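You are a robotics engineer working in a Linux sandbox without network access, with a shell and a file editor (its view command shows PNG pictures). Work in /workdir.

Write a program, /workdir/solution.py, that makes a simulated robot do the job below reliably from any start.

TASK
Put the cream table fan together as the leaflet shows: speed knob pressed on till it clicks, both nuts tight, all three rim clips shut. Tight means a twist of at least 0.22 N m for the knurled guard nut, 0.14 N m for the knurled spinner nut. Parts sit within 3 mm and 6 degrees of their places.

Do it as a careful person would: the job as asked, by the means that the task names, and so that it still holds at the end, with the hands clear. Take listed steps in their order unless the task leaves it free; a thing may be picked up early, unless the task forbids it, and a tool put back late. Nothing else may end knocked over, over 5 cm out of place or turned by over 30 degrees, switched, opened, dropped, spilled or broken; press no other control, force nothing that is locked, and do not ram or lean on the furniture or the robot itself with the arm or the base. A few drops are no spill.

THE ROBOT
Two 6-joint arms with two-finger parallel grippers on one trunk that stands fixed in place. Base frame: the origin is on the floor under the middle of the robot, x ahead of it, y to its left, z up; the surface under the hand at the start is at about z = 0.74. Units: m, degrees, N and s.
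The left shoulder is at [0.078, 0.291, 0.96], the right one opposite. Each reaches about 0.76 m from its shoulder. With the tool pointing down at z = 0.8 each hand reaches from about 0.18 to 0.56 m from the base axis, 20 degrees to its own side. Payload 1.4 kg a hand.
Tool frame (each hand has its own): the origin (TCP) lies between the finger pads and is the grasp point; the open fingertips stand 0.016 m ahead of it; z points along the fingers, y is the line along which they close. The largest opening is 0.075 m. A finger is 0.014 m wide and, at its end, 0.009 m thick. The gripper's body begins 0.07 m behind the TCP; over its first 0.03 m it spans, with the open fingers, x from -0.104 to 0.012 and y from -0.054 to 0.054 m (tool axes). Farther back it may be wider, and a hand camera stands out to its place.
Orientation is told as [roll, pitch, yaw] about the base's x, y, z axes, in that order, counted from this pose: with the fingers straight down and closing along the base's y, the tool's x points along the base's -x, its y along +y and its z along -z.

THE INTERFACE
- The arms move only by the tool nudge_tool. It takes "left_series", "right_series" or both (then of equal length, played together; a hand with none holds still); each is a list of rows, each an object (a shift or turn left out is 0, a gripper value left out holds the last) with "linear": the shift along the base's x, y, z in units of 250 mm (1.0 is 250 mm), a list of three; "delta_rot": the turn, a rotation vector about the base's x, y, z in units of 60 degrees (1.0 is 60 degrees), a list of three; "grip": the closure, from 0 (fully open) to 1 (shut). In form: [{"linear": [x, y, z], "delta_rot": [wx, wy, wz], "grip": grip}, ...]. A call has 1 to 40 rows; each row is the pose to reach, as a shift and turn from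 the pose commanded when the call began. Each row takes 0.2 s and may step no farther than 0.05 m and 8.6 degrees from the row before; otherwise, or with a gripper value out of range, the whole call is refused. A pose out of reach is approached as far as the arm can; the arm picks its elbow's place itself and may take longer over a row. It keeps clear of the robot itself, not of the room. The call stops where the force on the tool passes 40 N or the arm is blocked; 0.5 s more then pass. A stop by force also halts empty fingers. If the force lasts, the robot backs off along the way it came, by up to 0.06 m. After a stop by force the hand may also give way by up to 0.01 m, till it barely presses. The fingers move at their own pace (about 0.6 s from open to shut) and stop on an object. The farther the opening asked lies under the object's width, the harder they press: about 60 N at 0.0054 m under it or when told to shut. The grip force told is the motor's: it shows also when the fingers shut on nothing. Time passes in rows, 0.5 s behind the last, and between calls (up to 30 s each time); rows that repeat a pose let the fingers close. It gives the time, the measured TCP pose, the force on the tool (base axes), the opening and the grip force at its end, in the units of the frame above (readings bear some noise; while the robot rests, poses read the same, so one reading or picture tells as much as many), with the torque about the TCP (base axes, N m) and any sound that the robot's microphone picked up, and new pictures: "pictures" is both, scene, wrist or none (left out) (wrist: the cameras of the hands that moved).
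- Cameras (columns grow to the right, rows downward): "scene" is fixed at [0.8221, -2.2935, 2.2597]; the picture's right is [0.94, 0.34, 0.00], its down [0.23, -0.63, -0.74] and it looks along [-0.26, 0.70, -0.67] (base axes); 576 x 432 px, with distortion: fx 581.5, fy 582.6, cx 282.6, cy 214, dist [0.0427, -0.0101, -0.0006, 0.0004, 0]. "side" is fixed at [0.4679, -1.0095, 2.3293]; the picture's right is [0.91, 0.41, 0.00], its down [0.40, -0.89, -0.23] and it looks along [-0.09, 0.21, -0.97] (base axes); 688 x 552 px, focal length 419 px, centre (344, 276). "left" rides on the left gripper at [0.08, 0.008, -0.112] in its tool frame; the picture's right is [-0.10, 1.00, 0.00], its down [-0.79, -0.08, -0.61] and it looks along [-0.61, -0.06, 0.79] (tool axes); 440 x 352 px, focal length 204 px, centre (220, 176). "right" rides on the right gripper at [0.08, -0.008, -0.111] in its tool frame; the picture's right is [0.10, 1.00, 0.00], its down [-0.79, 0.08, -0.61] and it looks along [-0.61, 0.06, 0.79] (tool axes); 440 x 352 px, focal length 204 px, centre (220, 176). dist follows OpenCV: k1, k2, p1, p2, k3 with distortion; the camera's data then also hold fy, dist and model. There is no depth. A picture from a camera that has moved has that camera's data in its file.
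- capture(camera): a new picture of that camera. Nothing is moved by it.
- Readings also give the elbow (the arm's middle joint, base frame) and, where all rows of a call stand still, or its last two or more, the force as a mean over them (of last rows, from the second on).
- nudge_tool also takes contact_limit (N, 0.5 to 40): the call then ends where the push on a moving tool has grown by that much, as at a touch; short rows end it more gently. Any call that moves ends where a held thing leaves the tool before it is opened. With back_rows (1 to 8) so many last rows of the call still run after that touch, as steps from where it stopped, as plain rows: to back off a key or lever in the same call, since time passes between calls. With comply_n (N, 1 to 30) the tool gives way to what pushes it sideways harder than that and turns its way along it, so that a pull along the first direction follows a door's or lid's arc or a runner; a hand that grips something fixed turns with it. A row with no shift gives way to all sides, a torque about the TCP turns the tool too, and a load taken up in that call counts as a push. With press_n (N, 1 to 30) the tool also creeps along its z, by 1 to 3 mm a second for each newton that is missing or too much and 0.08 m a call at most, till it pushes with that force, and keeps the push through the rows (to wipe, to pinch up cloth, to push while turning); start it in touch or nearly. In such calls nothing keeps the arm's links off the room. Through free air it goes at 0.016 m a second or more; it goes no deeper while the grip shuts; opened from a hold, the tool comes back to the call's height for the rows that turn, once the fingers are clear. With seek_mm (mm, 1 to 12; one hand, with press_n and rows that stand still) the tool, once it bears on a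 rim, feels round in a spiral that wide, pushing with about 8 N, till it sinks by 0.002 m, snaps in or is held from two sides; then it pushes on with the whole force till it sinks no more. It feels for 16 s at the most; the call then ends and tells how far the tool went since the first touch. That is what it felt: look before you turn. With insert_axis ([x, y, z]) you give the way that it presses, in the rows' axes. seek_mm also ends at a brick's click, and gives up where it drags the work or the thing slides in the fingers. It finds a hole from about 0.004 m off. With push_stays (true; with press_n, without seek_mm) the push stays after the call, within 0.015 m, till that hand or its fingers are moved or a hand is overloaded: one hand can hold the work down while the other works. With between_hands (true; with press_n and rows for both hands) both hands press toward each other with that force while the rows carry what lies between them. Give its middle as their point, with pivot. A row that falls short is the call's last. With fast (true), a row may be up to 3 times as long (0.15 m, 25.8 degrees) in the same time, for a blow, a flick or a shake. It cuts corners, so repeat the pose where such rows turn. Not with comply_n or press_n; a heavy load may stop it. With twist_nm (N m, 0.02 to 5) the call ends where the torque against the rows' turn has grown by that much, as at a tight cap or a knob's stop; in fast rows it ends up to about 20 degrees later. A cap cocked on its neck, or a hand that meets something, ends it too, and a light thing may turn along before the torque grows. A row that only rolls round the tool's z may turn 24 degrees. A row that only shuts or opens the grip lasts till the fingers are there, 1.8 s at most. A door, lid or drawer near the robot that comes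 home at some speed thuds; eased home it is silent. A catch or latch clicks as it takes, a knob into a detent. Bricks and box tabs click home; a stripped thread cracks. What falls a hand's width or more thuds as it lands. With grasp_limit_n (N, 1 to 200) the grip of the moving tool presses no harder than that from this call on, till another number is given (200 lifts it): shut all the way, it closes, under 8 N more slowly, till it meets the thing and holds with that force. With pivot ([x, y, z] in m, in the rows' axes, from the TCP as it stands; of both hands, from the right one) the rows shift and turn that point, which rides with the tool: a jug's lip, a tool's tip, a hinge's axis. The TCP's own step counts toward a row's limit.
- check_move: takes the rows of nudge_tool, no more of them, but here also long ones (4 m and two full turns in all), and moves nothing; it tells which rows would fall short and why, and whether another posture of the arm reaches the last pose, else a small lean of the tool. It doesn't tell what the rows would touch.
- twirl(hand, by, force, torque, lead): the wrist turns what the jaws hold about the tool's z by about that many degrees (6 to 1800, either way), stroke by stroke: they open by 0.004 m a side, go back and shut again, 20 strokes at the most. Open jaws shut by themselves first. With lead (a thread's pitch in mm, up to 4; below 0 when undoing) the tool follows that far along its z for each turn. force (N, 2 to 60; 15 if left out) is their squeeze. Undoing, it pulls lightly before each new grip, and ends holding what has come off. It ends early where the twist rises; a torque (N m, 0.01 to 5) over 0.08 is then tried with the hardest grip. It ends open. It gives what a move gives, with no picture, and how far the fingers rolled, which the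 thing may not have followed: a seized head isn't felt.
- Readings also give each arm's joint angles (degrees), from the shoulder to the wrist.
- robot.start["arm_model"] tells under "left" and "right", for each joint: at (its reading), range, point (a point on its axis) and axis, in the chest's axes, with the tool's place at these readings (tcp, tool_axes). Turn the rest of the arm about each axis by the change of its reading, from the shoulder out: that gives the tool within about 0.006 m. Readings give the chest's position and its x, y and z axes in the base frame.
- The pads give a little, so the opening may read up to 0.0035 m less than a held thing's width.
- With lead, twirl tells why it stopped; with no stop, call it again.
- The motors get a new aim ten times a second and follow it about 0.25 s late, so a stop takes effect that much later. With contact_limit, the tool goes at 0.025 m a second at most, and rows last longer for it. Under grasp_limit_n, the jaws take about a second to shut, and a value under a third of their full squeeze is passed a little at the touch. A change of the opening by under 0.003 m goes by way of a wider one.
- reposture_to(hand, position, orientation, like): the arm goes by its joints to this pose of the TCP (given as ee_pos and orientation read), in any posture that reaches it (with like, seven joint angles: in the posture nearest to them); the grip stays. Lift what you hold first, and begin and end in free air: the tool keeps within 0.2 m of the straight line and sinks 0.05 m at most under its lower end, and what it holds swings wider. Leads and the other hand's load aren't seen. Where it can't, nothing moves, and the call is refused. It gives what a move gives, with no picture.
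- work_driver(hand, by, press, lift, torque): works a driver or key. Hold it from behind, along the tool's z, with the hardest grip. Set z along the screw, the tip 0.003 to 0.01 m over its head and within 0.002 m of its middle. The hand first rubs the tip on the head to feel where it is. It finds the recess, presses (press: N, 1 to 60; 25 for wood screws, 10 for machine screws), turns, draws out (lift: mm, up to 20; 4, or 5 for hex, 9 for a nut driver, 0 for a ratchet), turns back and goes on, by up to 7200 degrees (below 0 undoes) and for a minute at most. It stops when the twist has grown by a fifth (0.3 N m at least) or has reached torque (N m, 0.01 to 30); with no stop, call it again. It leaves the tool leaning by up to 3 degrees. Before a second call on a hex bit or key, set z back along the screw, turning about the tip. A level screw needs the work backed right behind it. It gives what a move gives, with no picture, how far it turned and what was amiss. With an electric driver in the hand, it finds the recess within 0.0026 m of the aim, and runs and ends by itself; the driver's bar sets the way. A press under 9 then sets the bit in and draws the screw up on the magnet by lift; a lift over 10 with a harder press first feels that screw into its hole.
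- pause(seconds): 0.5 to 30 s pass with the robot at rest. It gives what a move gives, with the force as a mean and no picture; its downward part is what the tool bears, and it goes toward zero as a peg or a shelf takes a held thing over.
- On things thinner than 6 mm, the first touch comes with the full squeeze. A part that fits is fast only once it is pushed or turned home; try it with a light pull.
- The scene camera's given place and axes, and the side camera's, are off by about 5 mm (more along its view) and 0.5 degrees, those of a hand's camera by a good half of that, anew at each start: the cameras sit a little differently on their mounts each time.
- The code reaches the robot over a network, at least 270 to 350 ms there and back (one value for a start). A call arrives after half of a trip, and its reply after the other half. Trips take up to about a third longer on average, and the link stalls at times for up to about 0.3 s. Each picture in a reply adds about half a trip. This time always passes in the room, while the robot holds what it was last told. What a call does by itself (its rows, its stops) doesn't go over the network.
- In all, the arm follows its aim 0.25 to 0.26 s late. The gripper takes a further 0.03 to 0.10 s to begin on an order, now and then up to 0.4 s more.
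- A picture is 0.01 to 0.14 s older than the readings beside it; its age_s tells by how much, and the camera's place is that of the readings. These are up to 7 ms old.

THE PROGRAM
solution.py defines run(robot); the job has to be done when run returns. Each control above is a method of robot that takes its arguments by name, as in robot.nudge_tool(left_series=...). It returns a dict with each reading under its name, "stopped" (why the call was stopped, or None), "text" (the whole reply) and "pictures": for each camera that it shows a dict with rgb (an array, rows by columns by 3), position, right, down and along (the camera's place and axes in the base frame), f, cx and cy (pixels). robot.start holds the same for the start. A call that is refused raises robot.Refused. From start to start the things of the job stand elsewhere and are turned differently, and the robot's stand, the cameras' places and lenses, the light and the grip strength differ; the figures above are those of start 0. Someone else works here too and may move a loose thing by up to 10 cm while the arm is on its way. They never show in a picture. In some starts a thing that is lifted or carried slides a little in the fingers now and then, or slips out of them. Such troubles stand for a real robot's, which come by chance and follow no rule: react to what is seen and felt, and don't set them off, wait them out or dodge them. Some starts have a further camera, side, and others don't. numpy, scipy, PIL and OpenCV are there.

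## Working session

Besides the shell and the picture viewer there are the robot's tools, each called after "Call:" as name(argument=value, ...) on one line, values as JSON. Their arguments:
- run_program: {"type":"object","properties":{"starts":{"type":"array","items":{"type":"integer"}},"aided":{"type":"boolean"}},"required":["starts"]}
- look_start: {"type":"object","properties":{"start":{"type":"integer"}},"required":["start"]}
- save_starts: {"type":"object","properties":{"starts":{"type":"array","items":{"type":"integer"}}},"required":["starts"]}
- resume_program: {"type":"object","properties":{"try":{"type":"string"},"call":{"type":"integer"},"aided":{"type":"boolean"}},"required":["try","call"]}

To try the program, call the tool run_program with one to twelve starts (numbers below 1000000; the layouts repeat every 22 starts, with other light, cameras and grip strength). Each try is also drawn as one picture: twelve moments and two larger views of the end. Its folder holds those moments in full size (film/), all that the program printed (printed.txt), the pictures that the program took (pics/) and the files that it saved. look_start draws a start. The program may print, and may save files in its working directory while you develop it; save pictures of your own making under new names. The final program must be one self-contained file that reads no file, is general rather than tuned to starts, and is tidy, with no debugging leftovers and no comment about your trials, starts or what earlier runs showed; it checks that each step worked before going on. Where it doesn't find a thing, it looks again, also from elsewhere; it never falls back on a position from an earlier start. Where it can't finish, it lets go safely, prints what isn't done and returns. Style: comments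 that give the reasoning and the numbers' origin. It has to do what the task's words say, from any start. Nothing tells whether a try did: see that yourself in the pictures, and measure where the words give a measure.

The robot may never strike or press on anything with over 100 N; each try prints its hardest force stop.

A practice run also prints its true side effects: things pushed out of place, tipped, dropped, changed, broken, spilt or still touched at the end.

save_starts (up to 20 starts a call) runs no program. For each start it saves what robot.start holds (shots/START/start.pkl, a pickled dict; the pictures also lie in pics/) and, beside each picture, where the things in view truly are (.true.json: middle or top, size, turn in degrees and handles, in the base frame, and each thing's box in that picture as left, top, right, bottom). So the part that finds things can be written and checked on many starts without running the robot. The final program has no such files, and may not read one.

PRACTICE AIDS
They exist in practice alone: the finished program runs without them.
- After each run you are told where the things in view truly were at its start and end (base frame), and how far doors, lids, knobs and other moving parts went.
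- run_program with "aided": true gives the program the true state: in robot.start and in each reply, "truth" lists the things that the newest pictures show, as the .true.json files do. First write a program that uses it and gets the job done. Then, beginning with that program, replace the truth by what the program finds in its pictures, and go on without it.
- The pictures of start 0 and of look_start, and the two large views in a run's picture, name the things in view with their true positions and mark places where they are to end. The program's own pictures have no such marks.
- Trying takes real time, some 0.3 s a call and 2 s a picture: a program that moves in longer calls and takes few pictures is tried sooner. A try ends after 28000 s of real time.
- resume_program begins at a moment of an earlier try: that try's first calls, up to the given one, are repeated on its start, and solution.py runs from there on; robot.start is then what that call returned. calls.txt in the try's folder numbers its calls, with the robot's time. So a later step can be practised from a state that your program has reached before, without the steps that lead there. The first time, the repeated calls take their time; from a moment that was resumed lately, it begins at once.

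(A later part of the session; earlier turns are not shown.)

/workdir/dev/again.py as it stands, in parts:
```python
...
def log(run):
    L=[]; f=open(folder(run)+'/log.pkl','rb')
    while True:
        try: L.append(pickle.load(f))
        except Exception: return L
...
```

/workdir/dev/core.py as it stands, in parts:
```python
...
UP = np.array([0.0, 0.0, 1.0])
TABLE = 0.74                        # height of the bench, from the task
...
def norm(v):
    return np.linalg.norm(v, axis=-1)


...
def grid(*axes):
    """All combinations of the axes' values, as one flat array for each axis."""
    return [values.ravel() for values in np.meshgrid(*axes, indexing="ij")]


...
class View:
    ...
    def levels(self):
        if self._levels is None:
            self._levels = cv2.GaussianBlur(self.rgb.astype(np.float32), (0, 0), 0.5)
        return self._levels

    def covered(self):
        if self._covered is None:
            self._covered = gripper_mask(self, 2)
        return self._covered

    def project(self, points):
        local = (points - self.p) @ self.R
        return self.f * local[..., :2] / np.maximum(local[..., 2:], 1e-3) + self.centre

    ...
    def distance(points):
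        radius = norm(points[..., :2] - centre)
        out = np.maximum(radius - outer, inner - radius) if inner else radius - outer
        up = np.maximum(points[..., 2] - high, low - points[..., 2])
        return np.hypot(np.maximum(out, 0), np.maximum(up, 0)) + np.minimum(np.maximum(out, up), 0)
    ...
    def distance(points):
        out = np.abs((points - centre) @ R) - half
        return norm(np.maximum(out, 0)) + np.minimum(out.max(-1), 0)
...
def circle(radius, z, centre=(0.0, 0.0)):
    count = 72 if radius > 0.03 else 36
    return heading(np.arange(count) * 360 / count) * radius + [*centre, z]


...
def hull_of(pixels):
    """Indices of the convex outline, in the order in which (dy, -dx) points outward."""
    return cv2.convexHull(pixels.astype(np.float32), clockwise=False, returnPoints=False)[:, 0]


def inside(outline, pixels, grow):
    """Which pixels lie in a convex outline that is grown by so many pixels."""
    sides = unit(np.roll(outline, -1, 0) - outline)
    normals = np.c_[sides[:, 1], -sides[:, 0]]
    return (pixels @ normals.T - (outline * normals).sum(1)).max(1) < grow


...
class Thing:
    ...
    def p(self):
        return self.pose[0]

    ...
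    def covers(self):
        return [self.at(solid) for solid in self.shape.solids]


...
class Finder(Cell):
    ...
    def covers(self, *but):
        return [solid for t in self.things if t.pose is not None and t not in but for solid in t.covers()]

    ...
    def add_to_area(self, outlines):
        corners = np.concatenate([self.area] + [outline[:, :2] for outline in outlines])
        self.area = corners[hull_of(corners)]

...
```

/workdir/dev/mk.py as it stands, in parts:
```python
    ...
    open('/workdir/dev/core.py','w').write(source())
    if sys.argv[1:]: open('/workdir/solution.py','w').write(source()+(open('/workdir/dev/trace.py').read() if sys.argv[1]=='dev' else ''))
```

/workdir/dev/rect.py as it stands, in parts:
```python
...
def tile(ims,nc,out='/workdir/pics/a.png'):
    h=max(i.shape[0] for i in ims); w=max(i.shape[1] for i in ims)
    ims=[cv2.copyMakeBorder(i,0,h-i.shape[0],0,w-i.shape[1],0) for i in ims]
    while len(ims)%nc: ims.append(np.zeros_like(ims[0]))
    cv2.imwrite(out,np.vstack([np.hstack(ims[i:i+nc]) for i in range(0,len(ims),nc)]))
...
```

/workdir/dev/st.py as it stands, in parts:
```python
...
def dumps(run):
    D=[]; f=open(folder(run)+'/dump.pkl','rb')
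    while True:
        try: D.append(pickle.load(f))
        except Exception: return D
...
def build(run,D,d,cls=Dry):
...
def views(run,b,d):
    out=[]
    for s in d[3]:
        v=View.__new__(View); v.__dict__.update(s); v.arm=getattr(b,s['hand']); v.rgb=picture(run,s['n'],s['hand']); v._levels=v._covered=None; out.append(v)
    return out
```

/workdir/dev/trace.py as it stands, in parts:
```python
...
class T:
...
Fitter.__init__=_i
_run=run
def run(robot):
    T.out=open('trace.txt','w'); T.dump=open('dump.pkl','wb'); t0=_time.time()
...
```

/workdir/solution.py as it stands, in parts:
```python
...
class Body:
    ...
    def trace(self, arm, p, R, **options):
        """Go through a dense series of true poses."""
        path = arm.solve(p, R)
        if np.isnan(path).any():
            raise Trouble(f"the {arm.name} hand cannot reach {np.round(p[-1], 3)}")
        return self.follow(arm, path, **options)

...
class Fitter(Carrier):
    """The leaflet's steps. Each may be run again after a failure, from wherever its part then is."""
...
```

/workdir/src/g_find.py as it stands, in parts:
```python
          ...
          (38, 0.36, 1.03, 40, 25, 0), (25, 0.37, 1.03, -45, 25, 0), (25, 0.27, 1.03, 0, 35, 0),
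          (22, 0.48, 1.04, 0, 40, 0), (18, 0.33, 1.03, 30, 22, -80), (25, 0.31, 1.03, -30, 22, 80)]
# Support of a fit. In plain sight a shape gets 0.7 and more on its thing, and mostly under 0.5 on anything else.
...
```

```bash
cd /workdir/dev; export OMP_NUM_THREADS=1 OPENBLAS_NUM_THREADS=1; cat > sv.py <<'E'
"b,V=survey(run): the calibrated survey of a traced run"
from st import *
def survey(run,cls=Dry):
    D=dumps(run); k=max(i for i,x in enumerate(D) if len(x[3])>15 and x[0]==min(y[0] for y in D if len(y[3])>15))
    d=D[k]; b=build(run,D,d,cls); b.area=np.zeros((0,2))
    b.add_to_area([circle(t.radius,0,t.p[:2]) for t in b.things if t.pose is not None])
    return b,views(run,b,d)
RUNS=sorted(os.path.basename(f) for f in glob.glob('/workdir/runs/030*'))
E
cat > t1.py <<'E'
from sv import *
def chroma(view):
    logs=np.log(cv2.GaussianBlur(view.levels(),(0,0),1.0)+4)
    return np.dstack([logs[...,0]-logs[...,1],logs[...,2]-logs[...,1],logs[...,1]])
ims=[]
for run in RUNS:
    b,V=survey(run)
    spots=np.transpose(grid(np.arange(0.1,0.9,.01),np.arange(-.5,.5,.01),[TABLE]))
    ts=[t for t in b.things if t.pose is not None]
    spots=spots[inside(b.area,spots[:,:2],0)&(np.min([t.distance(spots) for t in ts],0)>0.02)]
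    out=run
    for arm in b.arms:
        S=[]
        for v in V:
            if v.arm is arm:
                u=v.project(spots).round().astype(int); ok=(u>=0).all(1)&(u<[440,352]).all(1); u=u[ok]; u=u[~v.covered()[u[:,1],u[:,0]]]
                S.append(chroma(v)[u[:,1],u[:,0]])
        S=np.concatenate(S); S=S[S[:,2]<np.log(235)]; c=np.median(S,0); out+=' %s q%s'%(c,(np.percentile(S,75,0)-np.percentile(S,25,0)))
        for v in [v for v in V if v.arm is arm][3::9] if arm is b.left else []:
            d=chroma(v)-c; m=(d[...,0]>-0.1)&(d[...,0]<0.07)&(np.abs(d[...,1])<0.055)&~v.covered()
            im=v.rgb[...,::-1].copy(); im[m]=(im[m]*0.5+np.array([127,0,127])).astype(np.uint8)
            ims.append(cv2.resize(im[::-1,::-1],None,fx=.6,fy=.6,interpolation=cv2.INTER_AREA))
    print(out)
tile(ims,6)
E
python3 t1.py
```

```text
030_start66 [-0.155 -0.031  4.97 ] q[0.013 0.009 0.184] [-0.031 -0.101  5.145] q[0.018 0.013 0.232]
030_start69 [-0.074 -0.035  5.206] q[0.008 0.005 0.159] [-0.066 -0.048  5.264] q[0.011 0.007 0.185]
030_start70 [-0.117  0.001  5.34 ] q[0.011 0.004 0.082] [-0.226  0.053  5.234] q[0.021 0.006 0.133]
030_start71 [-0.079 -0.011  5.283] q[0.009 0.008 0.085] [-0.054 -0.06   5.268] q[0.016 0.012 0.107]
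030_start73 [-0.1    0.015  5.257] q[0.012 0.005 0.105] [-0.065  0.018  5.339] q[0.086 0.076 0.241]
030_start75 [-0.057 -0.077  5.357] q[0.009 0.006 0.12 ] [-0.055 -0.059  5.349] q[0.011 0.01  0.17 ]
030_start76 [-0.105 -0.046  5.146] q[0.012 0.008 0.139] [-0.065 -0.051  5.169] q[0.013 0.009 0.144]
030_start77 [-0.047 -0.075  5.312] q[0.009 0.01  0.116] [-0.058 -0.054  5.156] q[0.023 0.017 0.19 ]
030_start79 [-0.084 -0.014  5.01 ] q[0.01  0.014 0.194] [-0.036 -0.051  5.034] q[0.008 0.017 0.257]
030_start84 [-0.042 -0.016  5.304] q[0.007 0.004 0.106] [-0.066 -0.019  5.178] q[0.017 0.006 0.154]
030_start86 [-0.047 -0.086  4.89 ] q[0.028 0.031 0.632] [-0.072 -0.047  4.882] q[0.055 0.031 0.534]
030_start87 [-0.019 -0.103  5.102] q[0.012 0.009 0.19 ] [-0.032 -0.093  5.145] q[0.011 0.011 0.212]
```

View /workdir/pics/a.png

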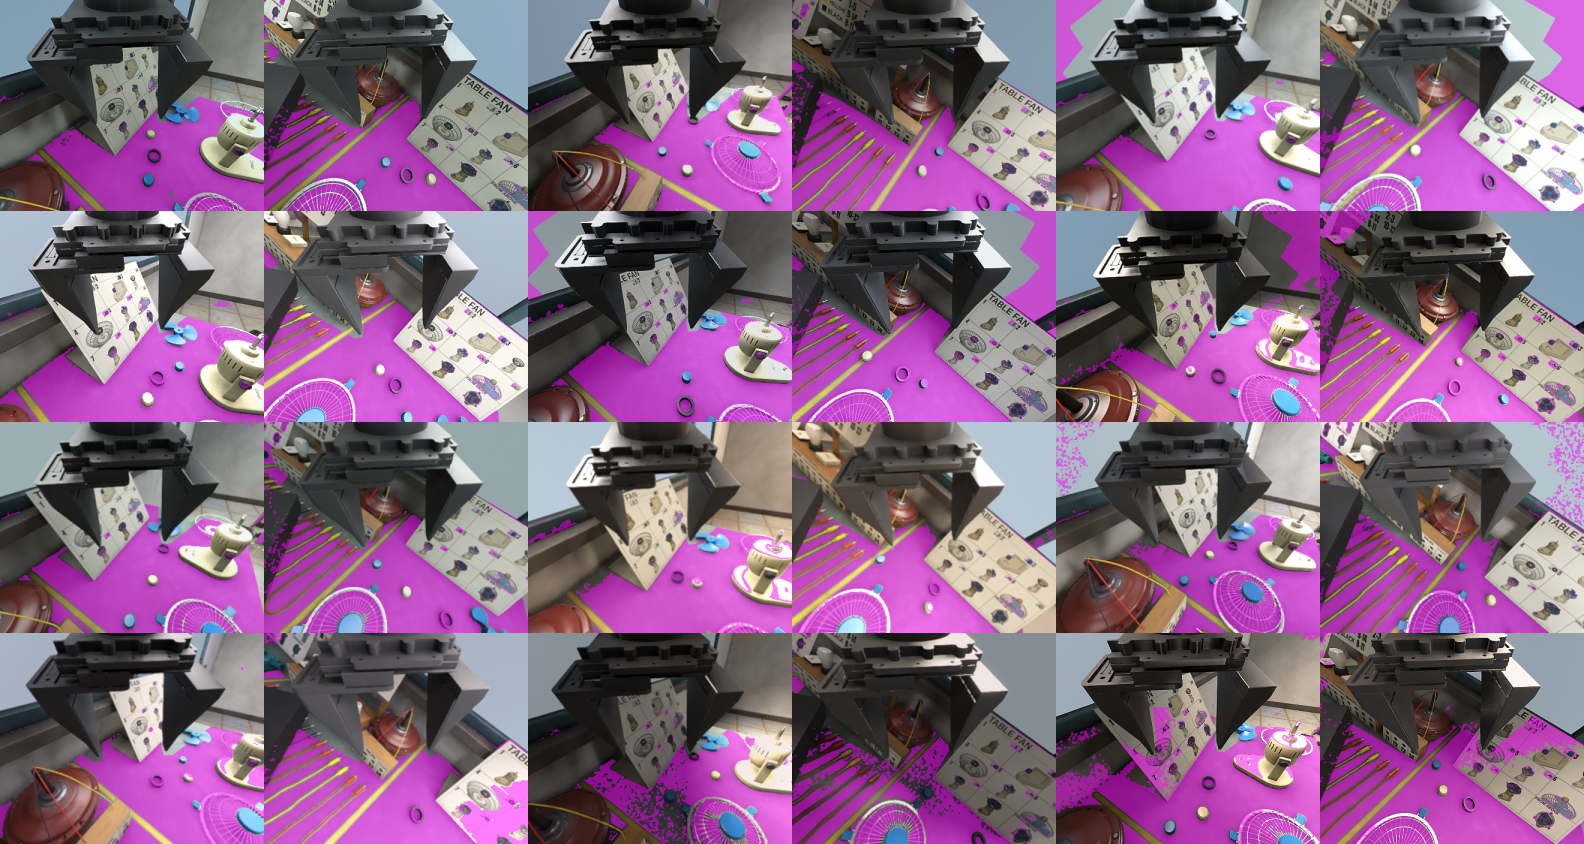

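```bash
cd /workdir/dev; export OMP_NUM_THREADS=1 OPENBLAS_NUM_THREADS=1; cat > carve.py <<'E'
def pixels_at(view, image, points, outside):
    """An image's values at a table of points."""
    pixels = np.clip(view.project(points), -9, 9999).astype(np.float32)
    return cv2.remap(image, pixels, None, cv2.INTER_NEAREST, borderValue=(outside,) * 4)


def bench_masks(views, bare, covers):
    hues = []
    for view in views:
        smooth = cv2.GaussianBlur(view.levels(), (0, 0), 1.3)
        logs = np.log(smooth + 4)
        hue = logs[..., ::2] - logs[..., 1:2]
        hue[hidden(view, covers) | (smooth.max(2) > 240)] = np.nan
        hues.append(hue)
    masks = []
    for view, hue in zip(views, hues):
        usual = np.nanmedian([pixels_at(v, h, bare[None], np.nan) for v, h in zip(views, hues) if v.arm is view.arm], (0, 1, 2))
        like = (np.abs(hue - usual + [0.02, 0]) < [0.08, 0.05]).all(2)
        like = cv2.morphologyEx(like.astype(np.uint8), cv2.MORPH_OPEN, np.ones((3, 3)))
        masks.append(np.where(np.isnan(hue[..., 0]), 0, 2.0 * like - 1).astype(np.float32))
    return masks

def hidden(view, covers):
    mask = view.covered().astype(np.uint8)
    for solid in list(covers) + view.others:
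        if ((solid - view.p) @ view.R[:, 2]).min() > 0.03:
            cv2.fillConvexPoly(mask, cv2.convexHull(view.project(solid).round().astype(np.int32)), 1)
    return mask > 0

def carve(b,views):
    x,y=np.meshgrid(np.arange(0.1,1.0,0.01),np.arange(-0.6,0.7,0.01),indexing='ij')
    feet=np.stack([x,y,np.full_like(x,TABLE)],-1); flat=feet.reshape(-1,3)
    ts=[t for t in b.things if t.pose is not None]
    among=inside(b.area,flat[:,:2],0.0)
    bare=flat[among&(np.min([t.distance(flat) for t in ts],0)>0.02)]
    masks=bench_masks(views,bare,b.covers())
    def votes(h):
        s=np.array([pixels_at(v,m,feet+h*UP,0) for v,m in zip(views,masks)])
        return (s>0).sum(0),(s<0).sum(0)
    yes,no=votes(0); bench=(yes>=2)&(yes>no)
    bench=cv2.morphologyEx(bench.astype(np.uint8),cv2.MORPH_OPEN,np.ones((2,2)))>0
    c=feet[bench][:,:2]; on=inside(c[hull_of(c)],flat[:,:2],-0.01).reshape(x.shape)
    H=np.zeros(x.shape); layer=on&~bench; pts=[]
    for h in np.arange(0.02,0.265,0.01):
        yes,no=votes(h)
        solid=(no>=2)&(yes<=0.15*no)&~among.reshape(x.shape)
        layer=solid&(cv2.dilate(layer.astype(np.uint8),np.ones((3,3)))>0)
        H[layer]=h; pts.append(feet[layer]+h*UP)
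    return feet,H,bench,np.concatenate(pts)
E
cat > t1.py <<'E'
from sv import *
exec(open('carve.py').read())
ims=[]
for run in RUNS:
    b,V=survey(run); t0=time.time()
    feet,H,bench,P=carve(b,V); print(run,len(P),time.time()-t0)
    im=cv2.applyColorMap((H/0.27*255).astype(np.uint8),cv2.COLORMAP_JET); im[H==0]=(40,40,40); im[bench&(H==0)]=(110,130,110)
    im=cv2.resize(im,None,fx=3,fy=3,interpolation=cv2.INTER_NEAREST); px=lambda p:(int((p[1]+.605)*300),int((p[0]-.095)*300))
    for t in b.things:
        if t.pose is not None: cv2.circle(im,px(t.p),int(t.radius*300),(255,255,255),1)
    if b.clutter:
        for p in b.clutter.data: cv2.circle(im,px(p),0,(255,0,255),-1)
    ims.append(im[::-1,::-1])
tile(ims,4)
E
python3 t1.py
```

```text
030_start66 76295 0.7041141986846924
030_start69 69564 0.6672523021697998
030_start70 86525 0.659475564956665
030_start71 66304 0.6692664623260498
030_start73 58706 0.6773555278778076
030_start75 71919 0.7174077033996582
030_start76 64396 0.7130801677703857
030_start77 64599 0.7391762733459473
030_start79 64940 0.8025383949279785
030_start84 80535 0.8438920974731445
030_start86 50135 0.7137119770050049
030_start87 35493 0.7508320808410645
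```

View /workdir/pics/a.png

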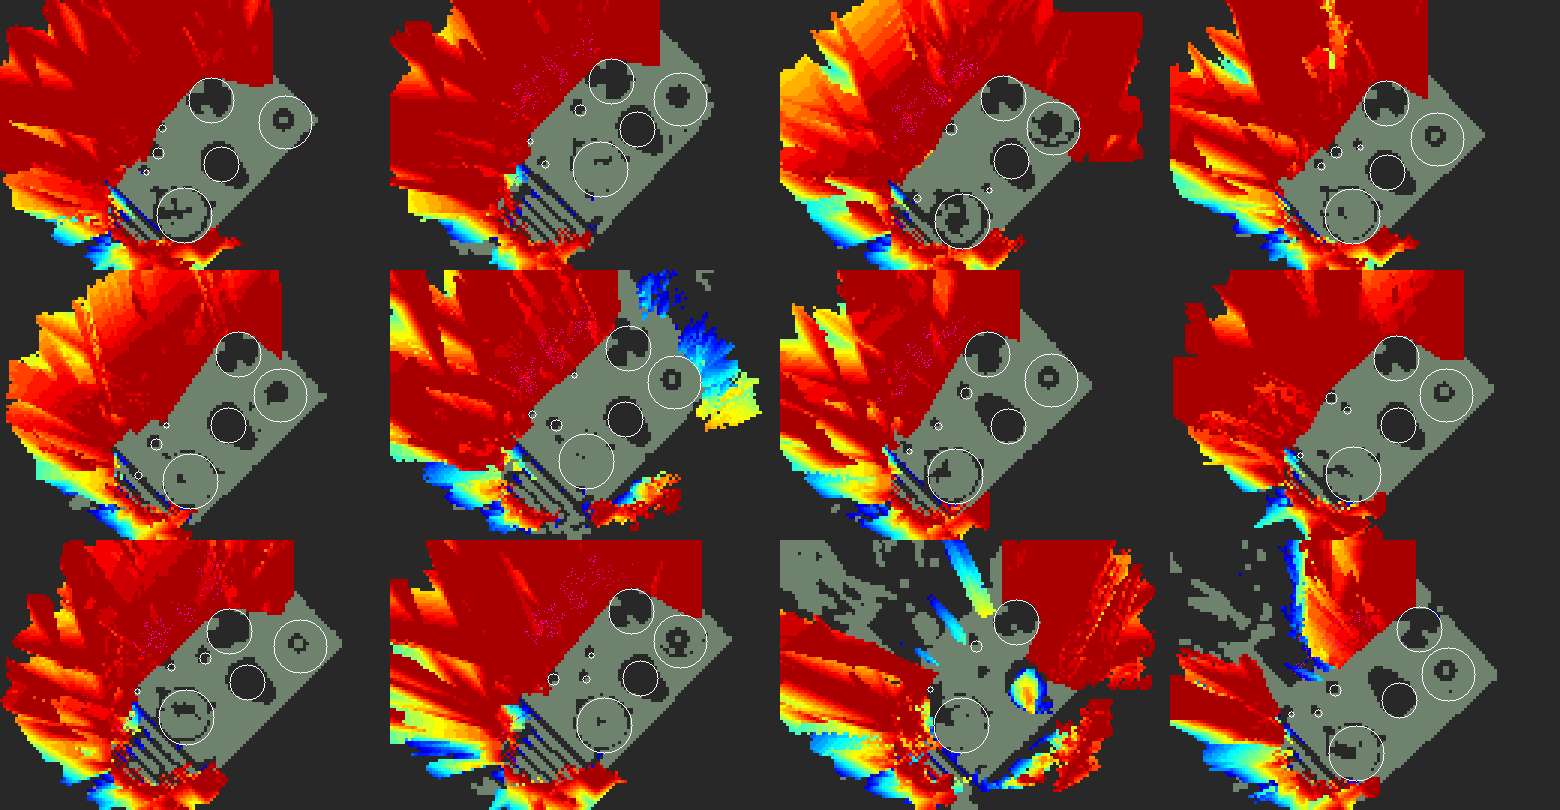

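```bash
cd /workdir/dev; export OMP_NUM_THREADS=1 OPENBLAS_NUM_THREADS=1; cat > carve.py <<'E'
def hidden(view, covers):
    mask = view.covered().astype(np.uint8)
    for solid in list(covers) + view.others:
        if ((solid - view.p) @ view.R[:, 2]).min() > 0.03:
            cv2.fillConvexPoly(mask, cv2.convexHull(view.project(solid).round().astype(np.int32)), 1)
    return mask > 0

def sample(view, image, points):
    pixels = np.clip(view.project(points), -9, 9999).astype(np.float32)
    return cv2.remap(image, pixels, None, cv2.INTER_LINEAR, borderValue=(np.nan,) * 4)

def middle(stack):
    stack = np.sort(stack, 0)
    count = np.isfinite(stack).sum(0, keepdims=True)
    return (np.take_along_axis(stack, (count - 1) // 2, 0) + np.take_along_axis(stack, count // 2, 0))[0] / 2

def carve(b,views,TOL=1.0,SH=0.2,W=5):
    C=0.005
    x,y=np.meshgrid(np.arange(0.1,1.0,C),np.arange(-0.6,0.7,C),indexing='ij')
    feet=np.stack([x,y,np.full_like(x,TABLE)],-1); flat=feet.reshape(-1,3)
    ts=[t for t in b.things if t.pose is not None]
    among=inside(b.area,flat[:,:2],0.0)
    bare=flat[among&(np.min([t.distance(flat) for t in ts],0)>0.02)][None]
    images=[]; covers=b.covers()
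    for v in views:
        logs=np.log(cv2.GaussianBlur(v.levels(),(0,0),1.0)+8)
        im=np.dstack([logs[...,0]-logs[...,1],logs[...,2]-logs[...,1],logs[...,1]]); im[hidden(v,covers)]=np.nan
        images.append(im)
    on=np.array([sample(v,im,bare)[0] for v,im in zip(views,images)])
    off=np.nan_to_num(middle(np.swapaxes(on-middle(on),0,1))); usual=middle(middle(on))
    print('  gains',off[:,2].round(2)[::3],end='')
    images=[(im-o-usual).astype(np.float32) for im,o in zip(images,off)]
    H=np.zeros(x.shape); pts=[]; among=among.reshape(x.shape); S=[]
    hs=np.arange(0.02,0.275,0.01)
    for h in hs:
        s=np.array([sample(v,im,feet+h*UP) for v,im in zip(views,images)]); m=middle(s)
        scale=np.array([0.1,0.1,0.3],'f4')+0.25*np.abs(m)*np.array([1,1,0],'f4')
        d=norm((s-m)/scale); seen=np.isfinite(d); d=np.minimum(np.nan_to_num(d),3)
        d=np.array([cv2.blur(k,(W,W))/(cv2.blur(n.astype('f4'),(W,W))+1e-6) for k,n in zip(d,seen)])
        bad=((d>TOL)&seen).sum(0); n=seen.sum(0)
        bench=(np.abs(s[...,:2]+[0.02,0])<[0.08,0.05]).all(-1).sum(0)
        S.append((n>=4)&(bad<=SH*n)&(bench<=0.25*n)&~among)
    S=np.array(S)
    from scipy import ndimage
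    lab,k=ndimage.label(S); S&=(np.bincount(lab.ravel())>60)[lab]
    H=(S*hs[:,None,None]).max(0)
    return feet,H,S,hs
E
cat > t1.py <<'E'
from sv import *
exec(open('carve.py').read())
ims=[]
for run in RUNS[int(sys.argv[1])::int(sys.argv[2])]:
    b,V=survey(run); t0=time.time()
    feet,H,S,hs=carve(b,V); print(run,S.sum(),time.time()-t0)
    im=cv2.applyColorMap((H/0.28*255).astype(np.uint8),cv2.COLORMAP_JET); im[H==0]=(40,40,40)
    im=cv2.resize(im,None,fx=2,fy=2,interpolation=cv2.INTER_NEAREST); px=lambda p:(int((p[1]+.6025)*400),int((p[0]-.0975)*400))
    for t in b.things:
        if t.pose is not None: cv2.circle(im,px(t.p),int(t.radius*400),(255,255,255),1)
    if b.clutter:
        for p in b.clutter.data: cv2.circle(im,px(p),0,(255,0,255),-1)
    ims.append(im[::-1,::-1])
tile(ims,3)
E
python3 t1.py 0 2
```

```text
  gains [-0.06 -0.1  -0.01 -0.04  0.02 -0.03  0.09  0.04  0.05]030_start66 273574 3.8947832584381104
  gains [ 0.03  0.   -0.01  0.09  0.05  0.01 -0.11 -0.06 -0.05]030_start70 282527 3.855804681777954
  gains [-0.02 -0.11 -0.01  0.04 -0.03  0.15  0.03  0.18  0.18]030_start73 230553 3.880035400390625
  gains [ 0.09 -0.    0.06 -0.   -0.01  0.01 -0.05 -0.02 -0.05]030_start76 261088 4.023287296295166
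  gains [-0.01 -0.   -0.03 -0.06  0.01 -0.04 -0.04 -0.02 -0.01]030_start79 257477 3.988920211791992
  gains [-0.07  0.   -0.13 -0.12  0.    0.16  0.24 -0.06  0.43]030_start86 62071 4.251539945602417
```

View /workdir/pics/a.png

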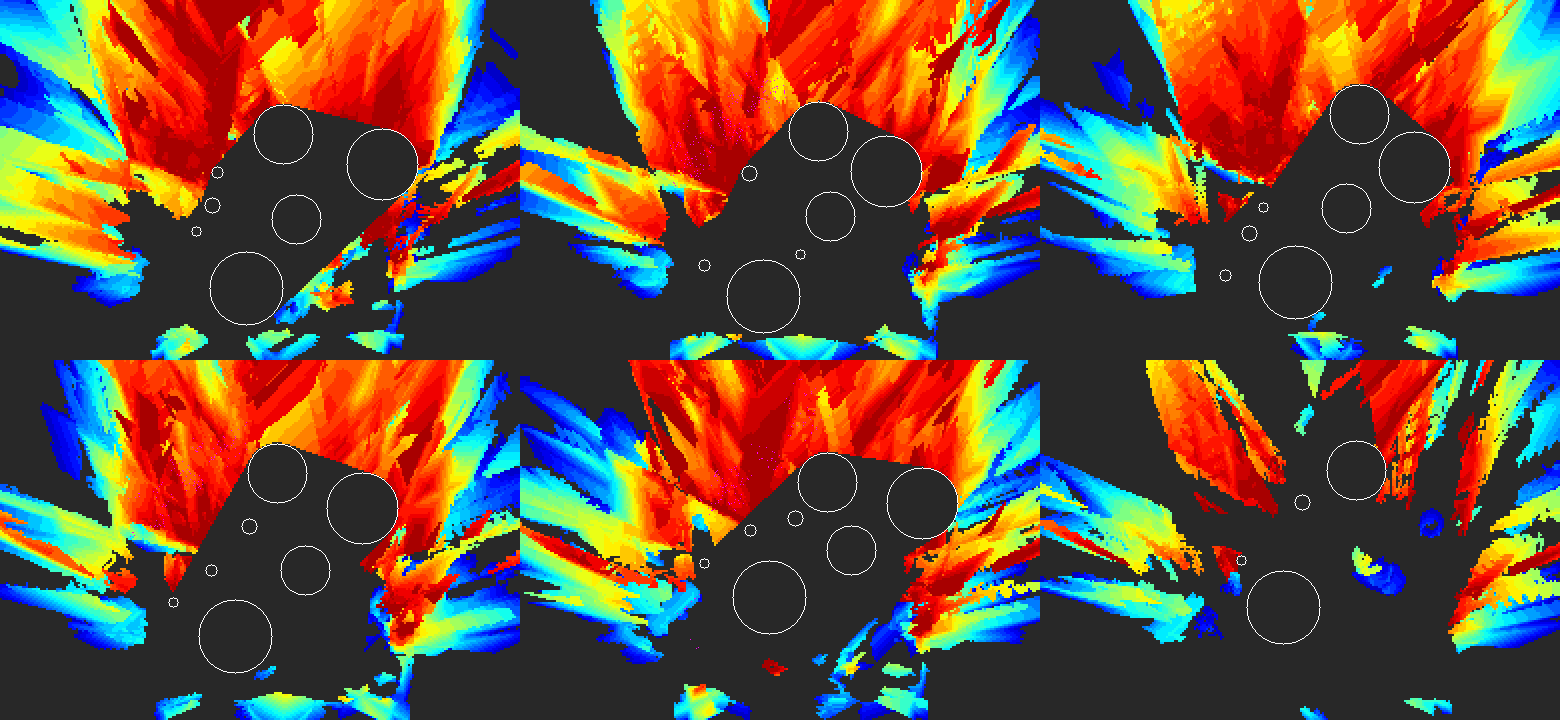

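```bash
cd /workdir/dev; export OMP_NUM_THREADS=1 OPENBLAS_NUM_THREADS=1; cat > carve.py <<'E'
def hidden(view, covers):
    mask = view.covered().astype(np.uint8)
    for solid in list(covers) + view.others:
        if ((solid - view.p) @ view.R[:, 2]).min() > 0.03:
            cv2.fillConvexPoly(mask, cv2.convexHull(view.project(solid).round().astype(np.int32)), 1)
    return mask > 0

def sweep(b,views,C=0.003,W=5,EPS=0.03,FARV=0.55):
    x,y=np.meshgrid(np.arange(0.15,0.9,C),np.arange(-0.55,0.6,C),indexing='ij')
    feet=np.stack([x,y,np.full_like(x,TABLE)],-1)
    covers=b.covers(); images=[]
    for v in views:
        im=np.log(v.levels()+12); im[hidden(v,covers)]=np.nan; images.append(im)
    hs=np.arange(0.0,0.3,0.004); out=[]; N=[]
    for h in hs:
        total=np.zeros(x.shape+(3,),'f4'); own=np.zeros(x.shape,'f4'); n=np.zeros(x.shape,'f4')
        for v,im in zip(views,images):
            K=np.array([[v.f,0,v.centre[0]],[0,v.f,v.centre[1]],[0,0,1]])
            M=K@v.R.T@np.c_[[0,C,0],[C,0,0],feet[0,0]+h*UP-v.p]
            r=cv2.warpPerspective(im,M,x.shape[::-1],flags=cv2.INTER_LINEAR|cv2.WARP_INVERSE_MAP,borderValue=(np.nan,)*4)
            r-=cv2.GaussianBlur(r,(W+2,W+2),0)
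            e=cv2.GaussianBlur(cv2.transform(r*r,np.ones((1,3)))/3,(W+2,W+2),0)
            ok=np.isfinite(e)&((x-v.p[0])**2+(y-v.p[1])**2+(TABLE+h-v.p[2])**2<FARV**2)
            w=np.where(ok,1/np.sqrt(e+EPS**2),0).astype('f4'); cv2.patchNaNs(r,0); r*=w[...,None]
            total+=r; own+=cv2.transform(r*r,np.ones((1,3)))/3; n+=ok
        s=(cv2.transform(total*total,np.ones((1,3)))/3-own)/np.maximum(n*(n-1),1)
        out.append(cv2.GaussianBlur(s,(W+2,W+2),0)); N.append(n)
    return feet,hs,np.array(out),np.array(N)
E
cat > t1.py <<'E'
from sv import *
exec(open('carve.py').read())
ims=[]
for run in RUNS[int(sys.argv[1])::int(sys.argv[2])]:
    b,V=survey(run); t0=time.time()
    feet,hs,S,N=sweep(b,V); print(run,time.time()-t0); np.savez('/tmp/%s.npz'%run,S=S.astype('f2'),N=N.astype('u1'))
    Z=S*(N>=3)*np.sqrt(np.minimum(N,10)-1+1e-9+(N==0))
    H=hs[Z.argmax(0)]; best=Z.max(0)
    im=cv2.applyColorMap((H/0.3*255).astype(np.uint8),cv2.COLORMAP_JET); im[best<0.6]=(40,40,40)
    im=cv2.resize(im,None,fx=1.5,fy=1.5,interpolation=cv2.INTER_NEAREST); px=lambda p:(int((p[1]+.5515)*500),int((p[0]-.1485)*500))
    for t in b.things:
        if t.pose is not None: cv2.circle(im,px(t.p),int(t.radius*500),(255,255,255),1)
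    ims.append(im[::-1,::-1])
tile(ims,3)
E
python3 t1.py 0 2
```

```text
030_start66 7.731720685958862
030_start70 7.130321502685547
030_start73 7.211990833282471
030_start76 7.829111576080322
030_start79 8.405046701431274
030_start86 7.017479658126831
```

View /workdir/pics/a.png

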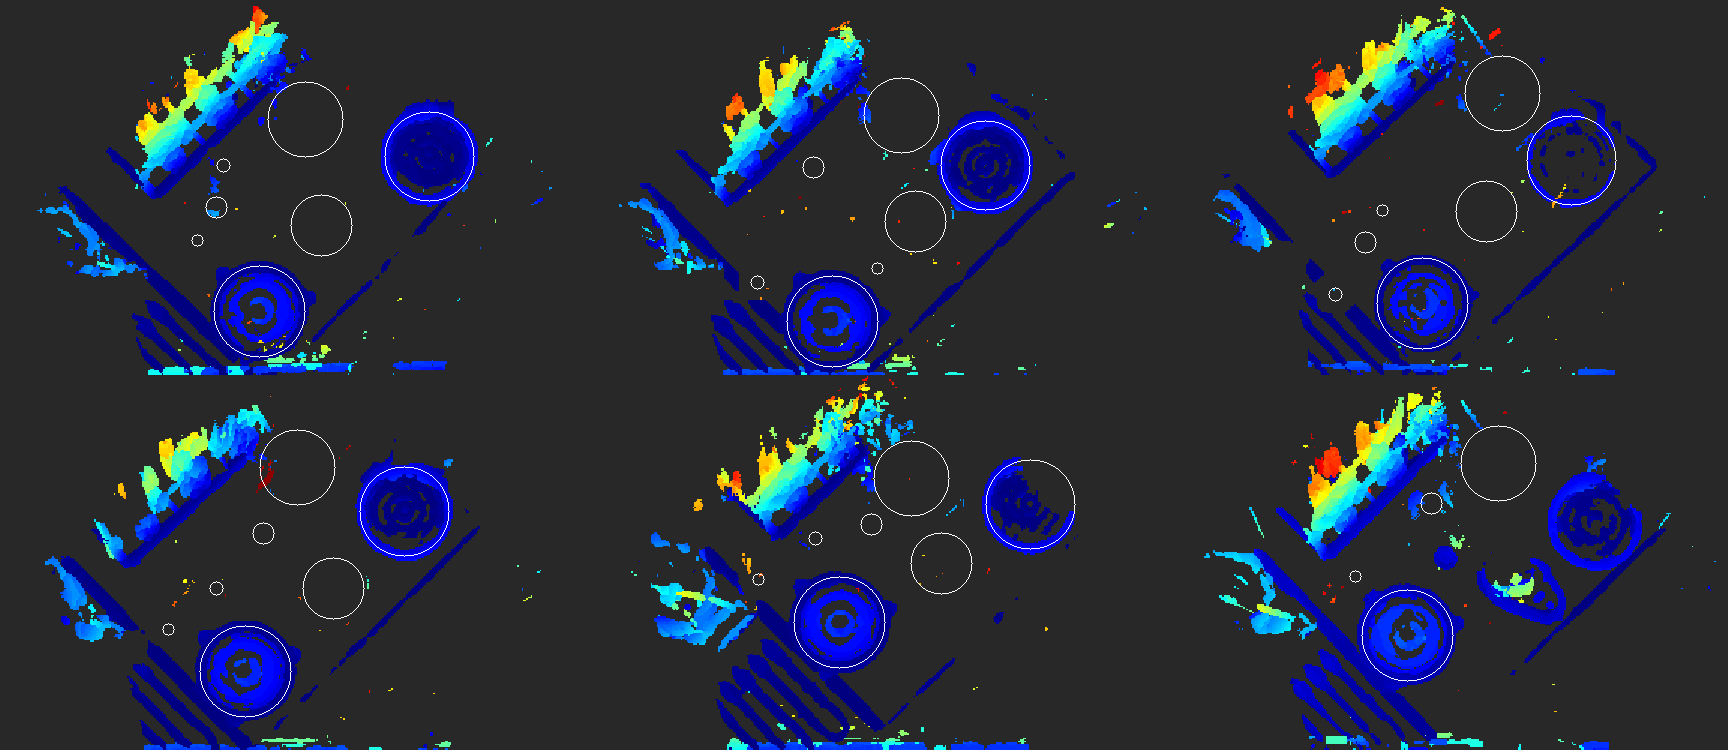

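```bash
cd /workdir; export OMP_NUM_THREADS=1 OPENBLAS_NUM_THREADS=1; sed -n '150,200p' src/b_calib.py; cat dev/mk.py
python3 - <<'E'
import sys; sys.path.insert(0,'dev'); from ed import *
sub('g_find.py',"""(22, 0.48, 1.04, 0, 40, 0), (18, 0.33, 1.03, 30, 22, -80), (25, 0.31, 1.03, -30, 22, 80)]""",
"""(22, 0.48, 1.04, 0, 40, 0), (18, 0.33, 1.03, 30, 22, -80), (25, 0.31, 1.03, -30, 22, 80),
          (12, 0.35, 1.03, -50, 18, 0), (0, 0.33, 1.03, -28, 16, 0), (5, 0.27, 1.02, -35, 18, 0), (-10, 0.27, 1.02, 0, 14, 0)]""")
s=open('dev/trace.py').read()
s=s.replace("_run=run\n","""def stop_after(name):
    f=getattr(Fitter,name)
    def g(s,*a):
        try: f(s,*a)
        finally: raise Enough
    g.__name__=name; setattr(Fitter,name,g)
_run=run
""")
open('dev/trace.py','w').write(s)
E
python3 dev/mk.py dev; cat >> solution.py <<'E'

_survey=Fitter.survey
def _sv(s,swerve=0.0):
    if swerve: raise Enough
    return _survey(s,swerve)
Fitter.survey=_sv
stop_after('take_stock')
E
```

```text
    return slopes


def calibrate(arms, views, rough):
    """Fit the arms' errors to the views; returns the points of the room that were found."""
    for view in views:
        if not hasattr(view, "spots"):
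            find_spots(view)
    # At first the cameras may be 6 degrees off each; after that a pair of rays must nearly meet.
    rounds = [(0.2, np.geomspace(15, 0.8, 10))] * rough + [(0.012, np.geomspace(1.5, 0.5, 5))]
    for slack, tolerances in rounds:
        points, sightings = link_spots(views, slack)
        if len(points) < 100:
            raise Trouble("the pictures have too little in common to calibrate the arms")
        misses = adjust(arms, views, points, sightings, tolerances)
    return points[np.bincount(sightings[misses < 0.8, 1].astype(int), minlength=len(points)) >= 3]


def fit_plane(points, tolerances, stiffness=0.0):
    """Slopes and height at x = y = 0 of the near-level plane that most of the points lie in."""
    A = np.c_[points[:, :2], np.ones(len(points))]
    plane = np.array([0, 0, np.median(points[:, 2])])
    for tolerance in tolerances:
        weight = 1 / (1 + ((A @ plane - points[:, 2]) / tolerance) ** 2) ** 2
        plane = np.linalg.solve(A.T @ (A * weight[:, None]) + np.diag([stiffness, stiffness, 0]),
                                A.T @ (weight * points[:, 2]))
    return plane


def level(arms, views, plane, height):
    """Turn the robot and its views so that a plane becomes level, at a given height; returns the move.

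    The trunk itself leans by a degree or so, which no reading and no joint's zero tells."""
    R = turn(np.cross(unit(np.r_[-plane[:2], 1]), UP))
    chest = np.array([0, 0, 0.96])
    shift = chest - R @ chest
    if height is not None:
        shift[2] = height - (R @ [0, 0, plane[2]])[2]
    for arm in arms:
        arm.levelled = arm.levelled.moved(shift, R)
        arm.set_errors(arm.errors)
    for view in views:
        view.p, view.R = R @ view.p + shift, R @ view.R
    return shift, R
"python3 dev/mk.py [dev|final]: builds dev/core.py, and solution.py with or without tracing"
import glob,sys
def source(): return ''.join(open(f).read() for f in sorted(glob.glob('/workdir/src/*.py')))
if __name__=='__main__':
    open('/workdir/dev/core.py','w').write(source())
    if sys.argv[1:]: open('/workdir/solution.py','w').write(source()+(open('/workdir/dev/trace.py').read() if sys.argv[1]=='dev' else ''))
```

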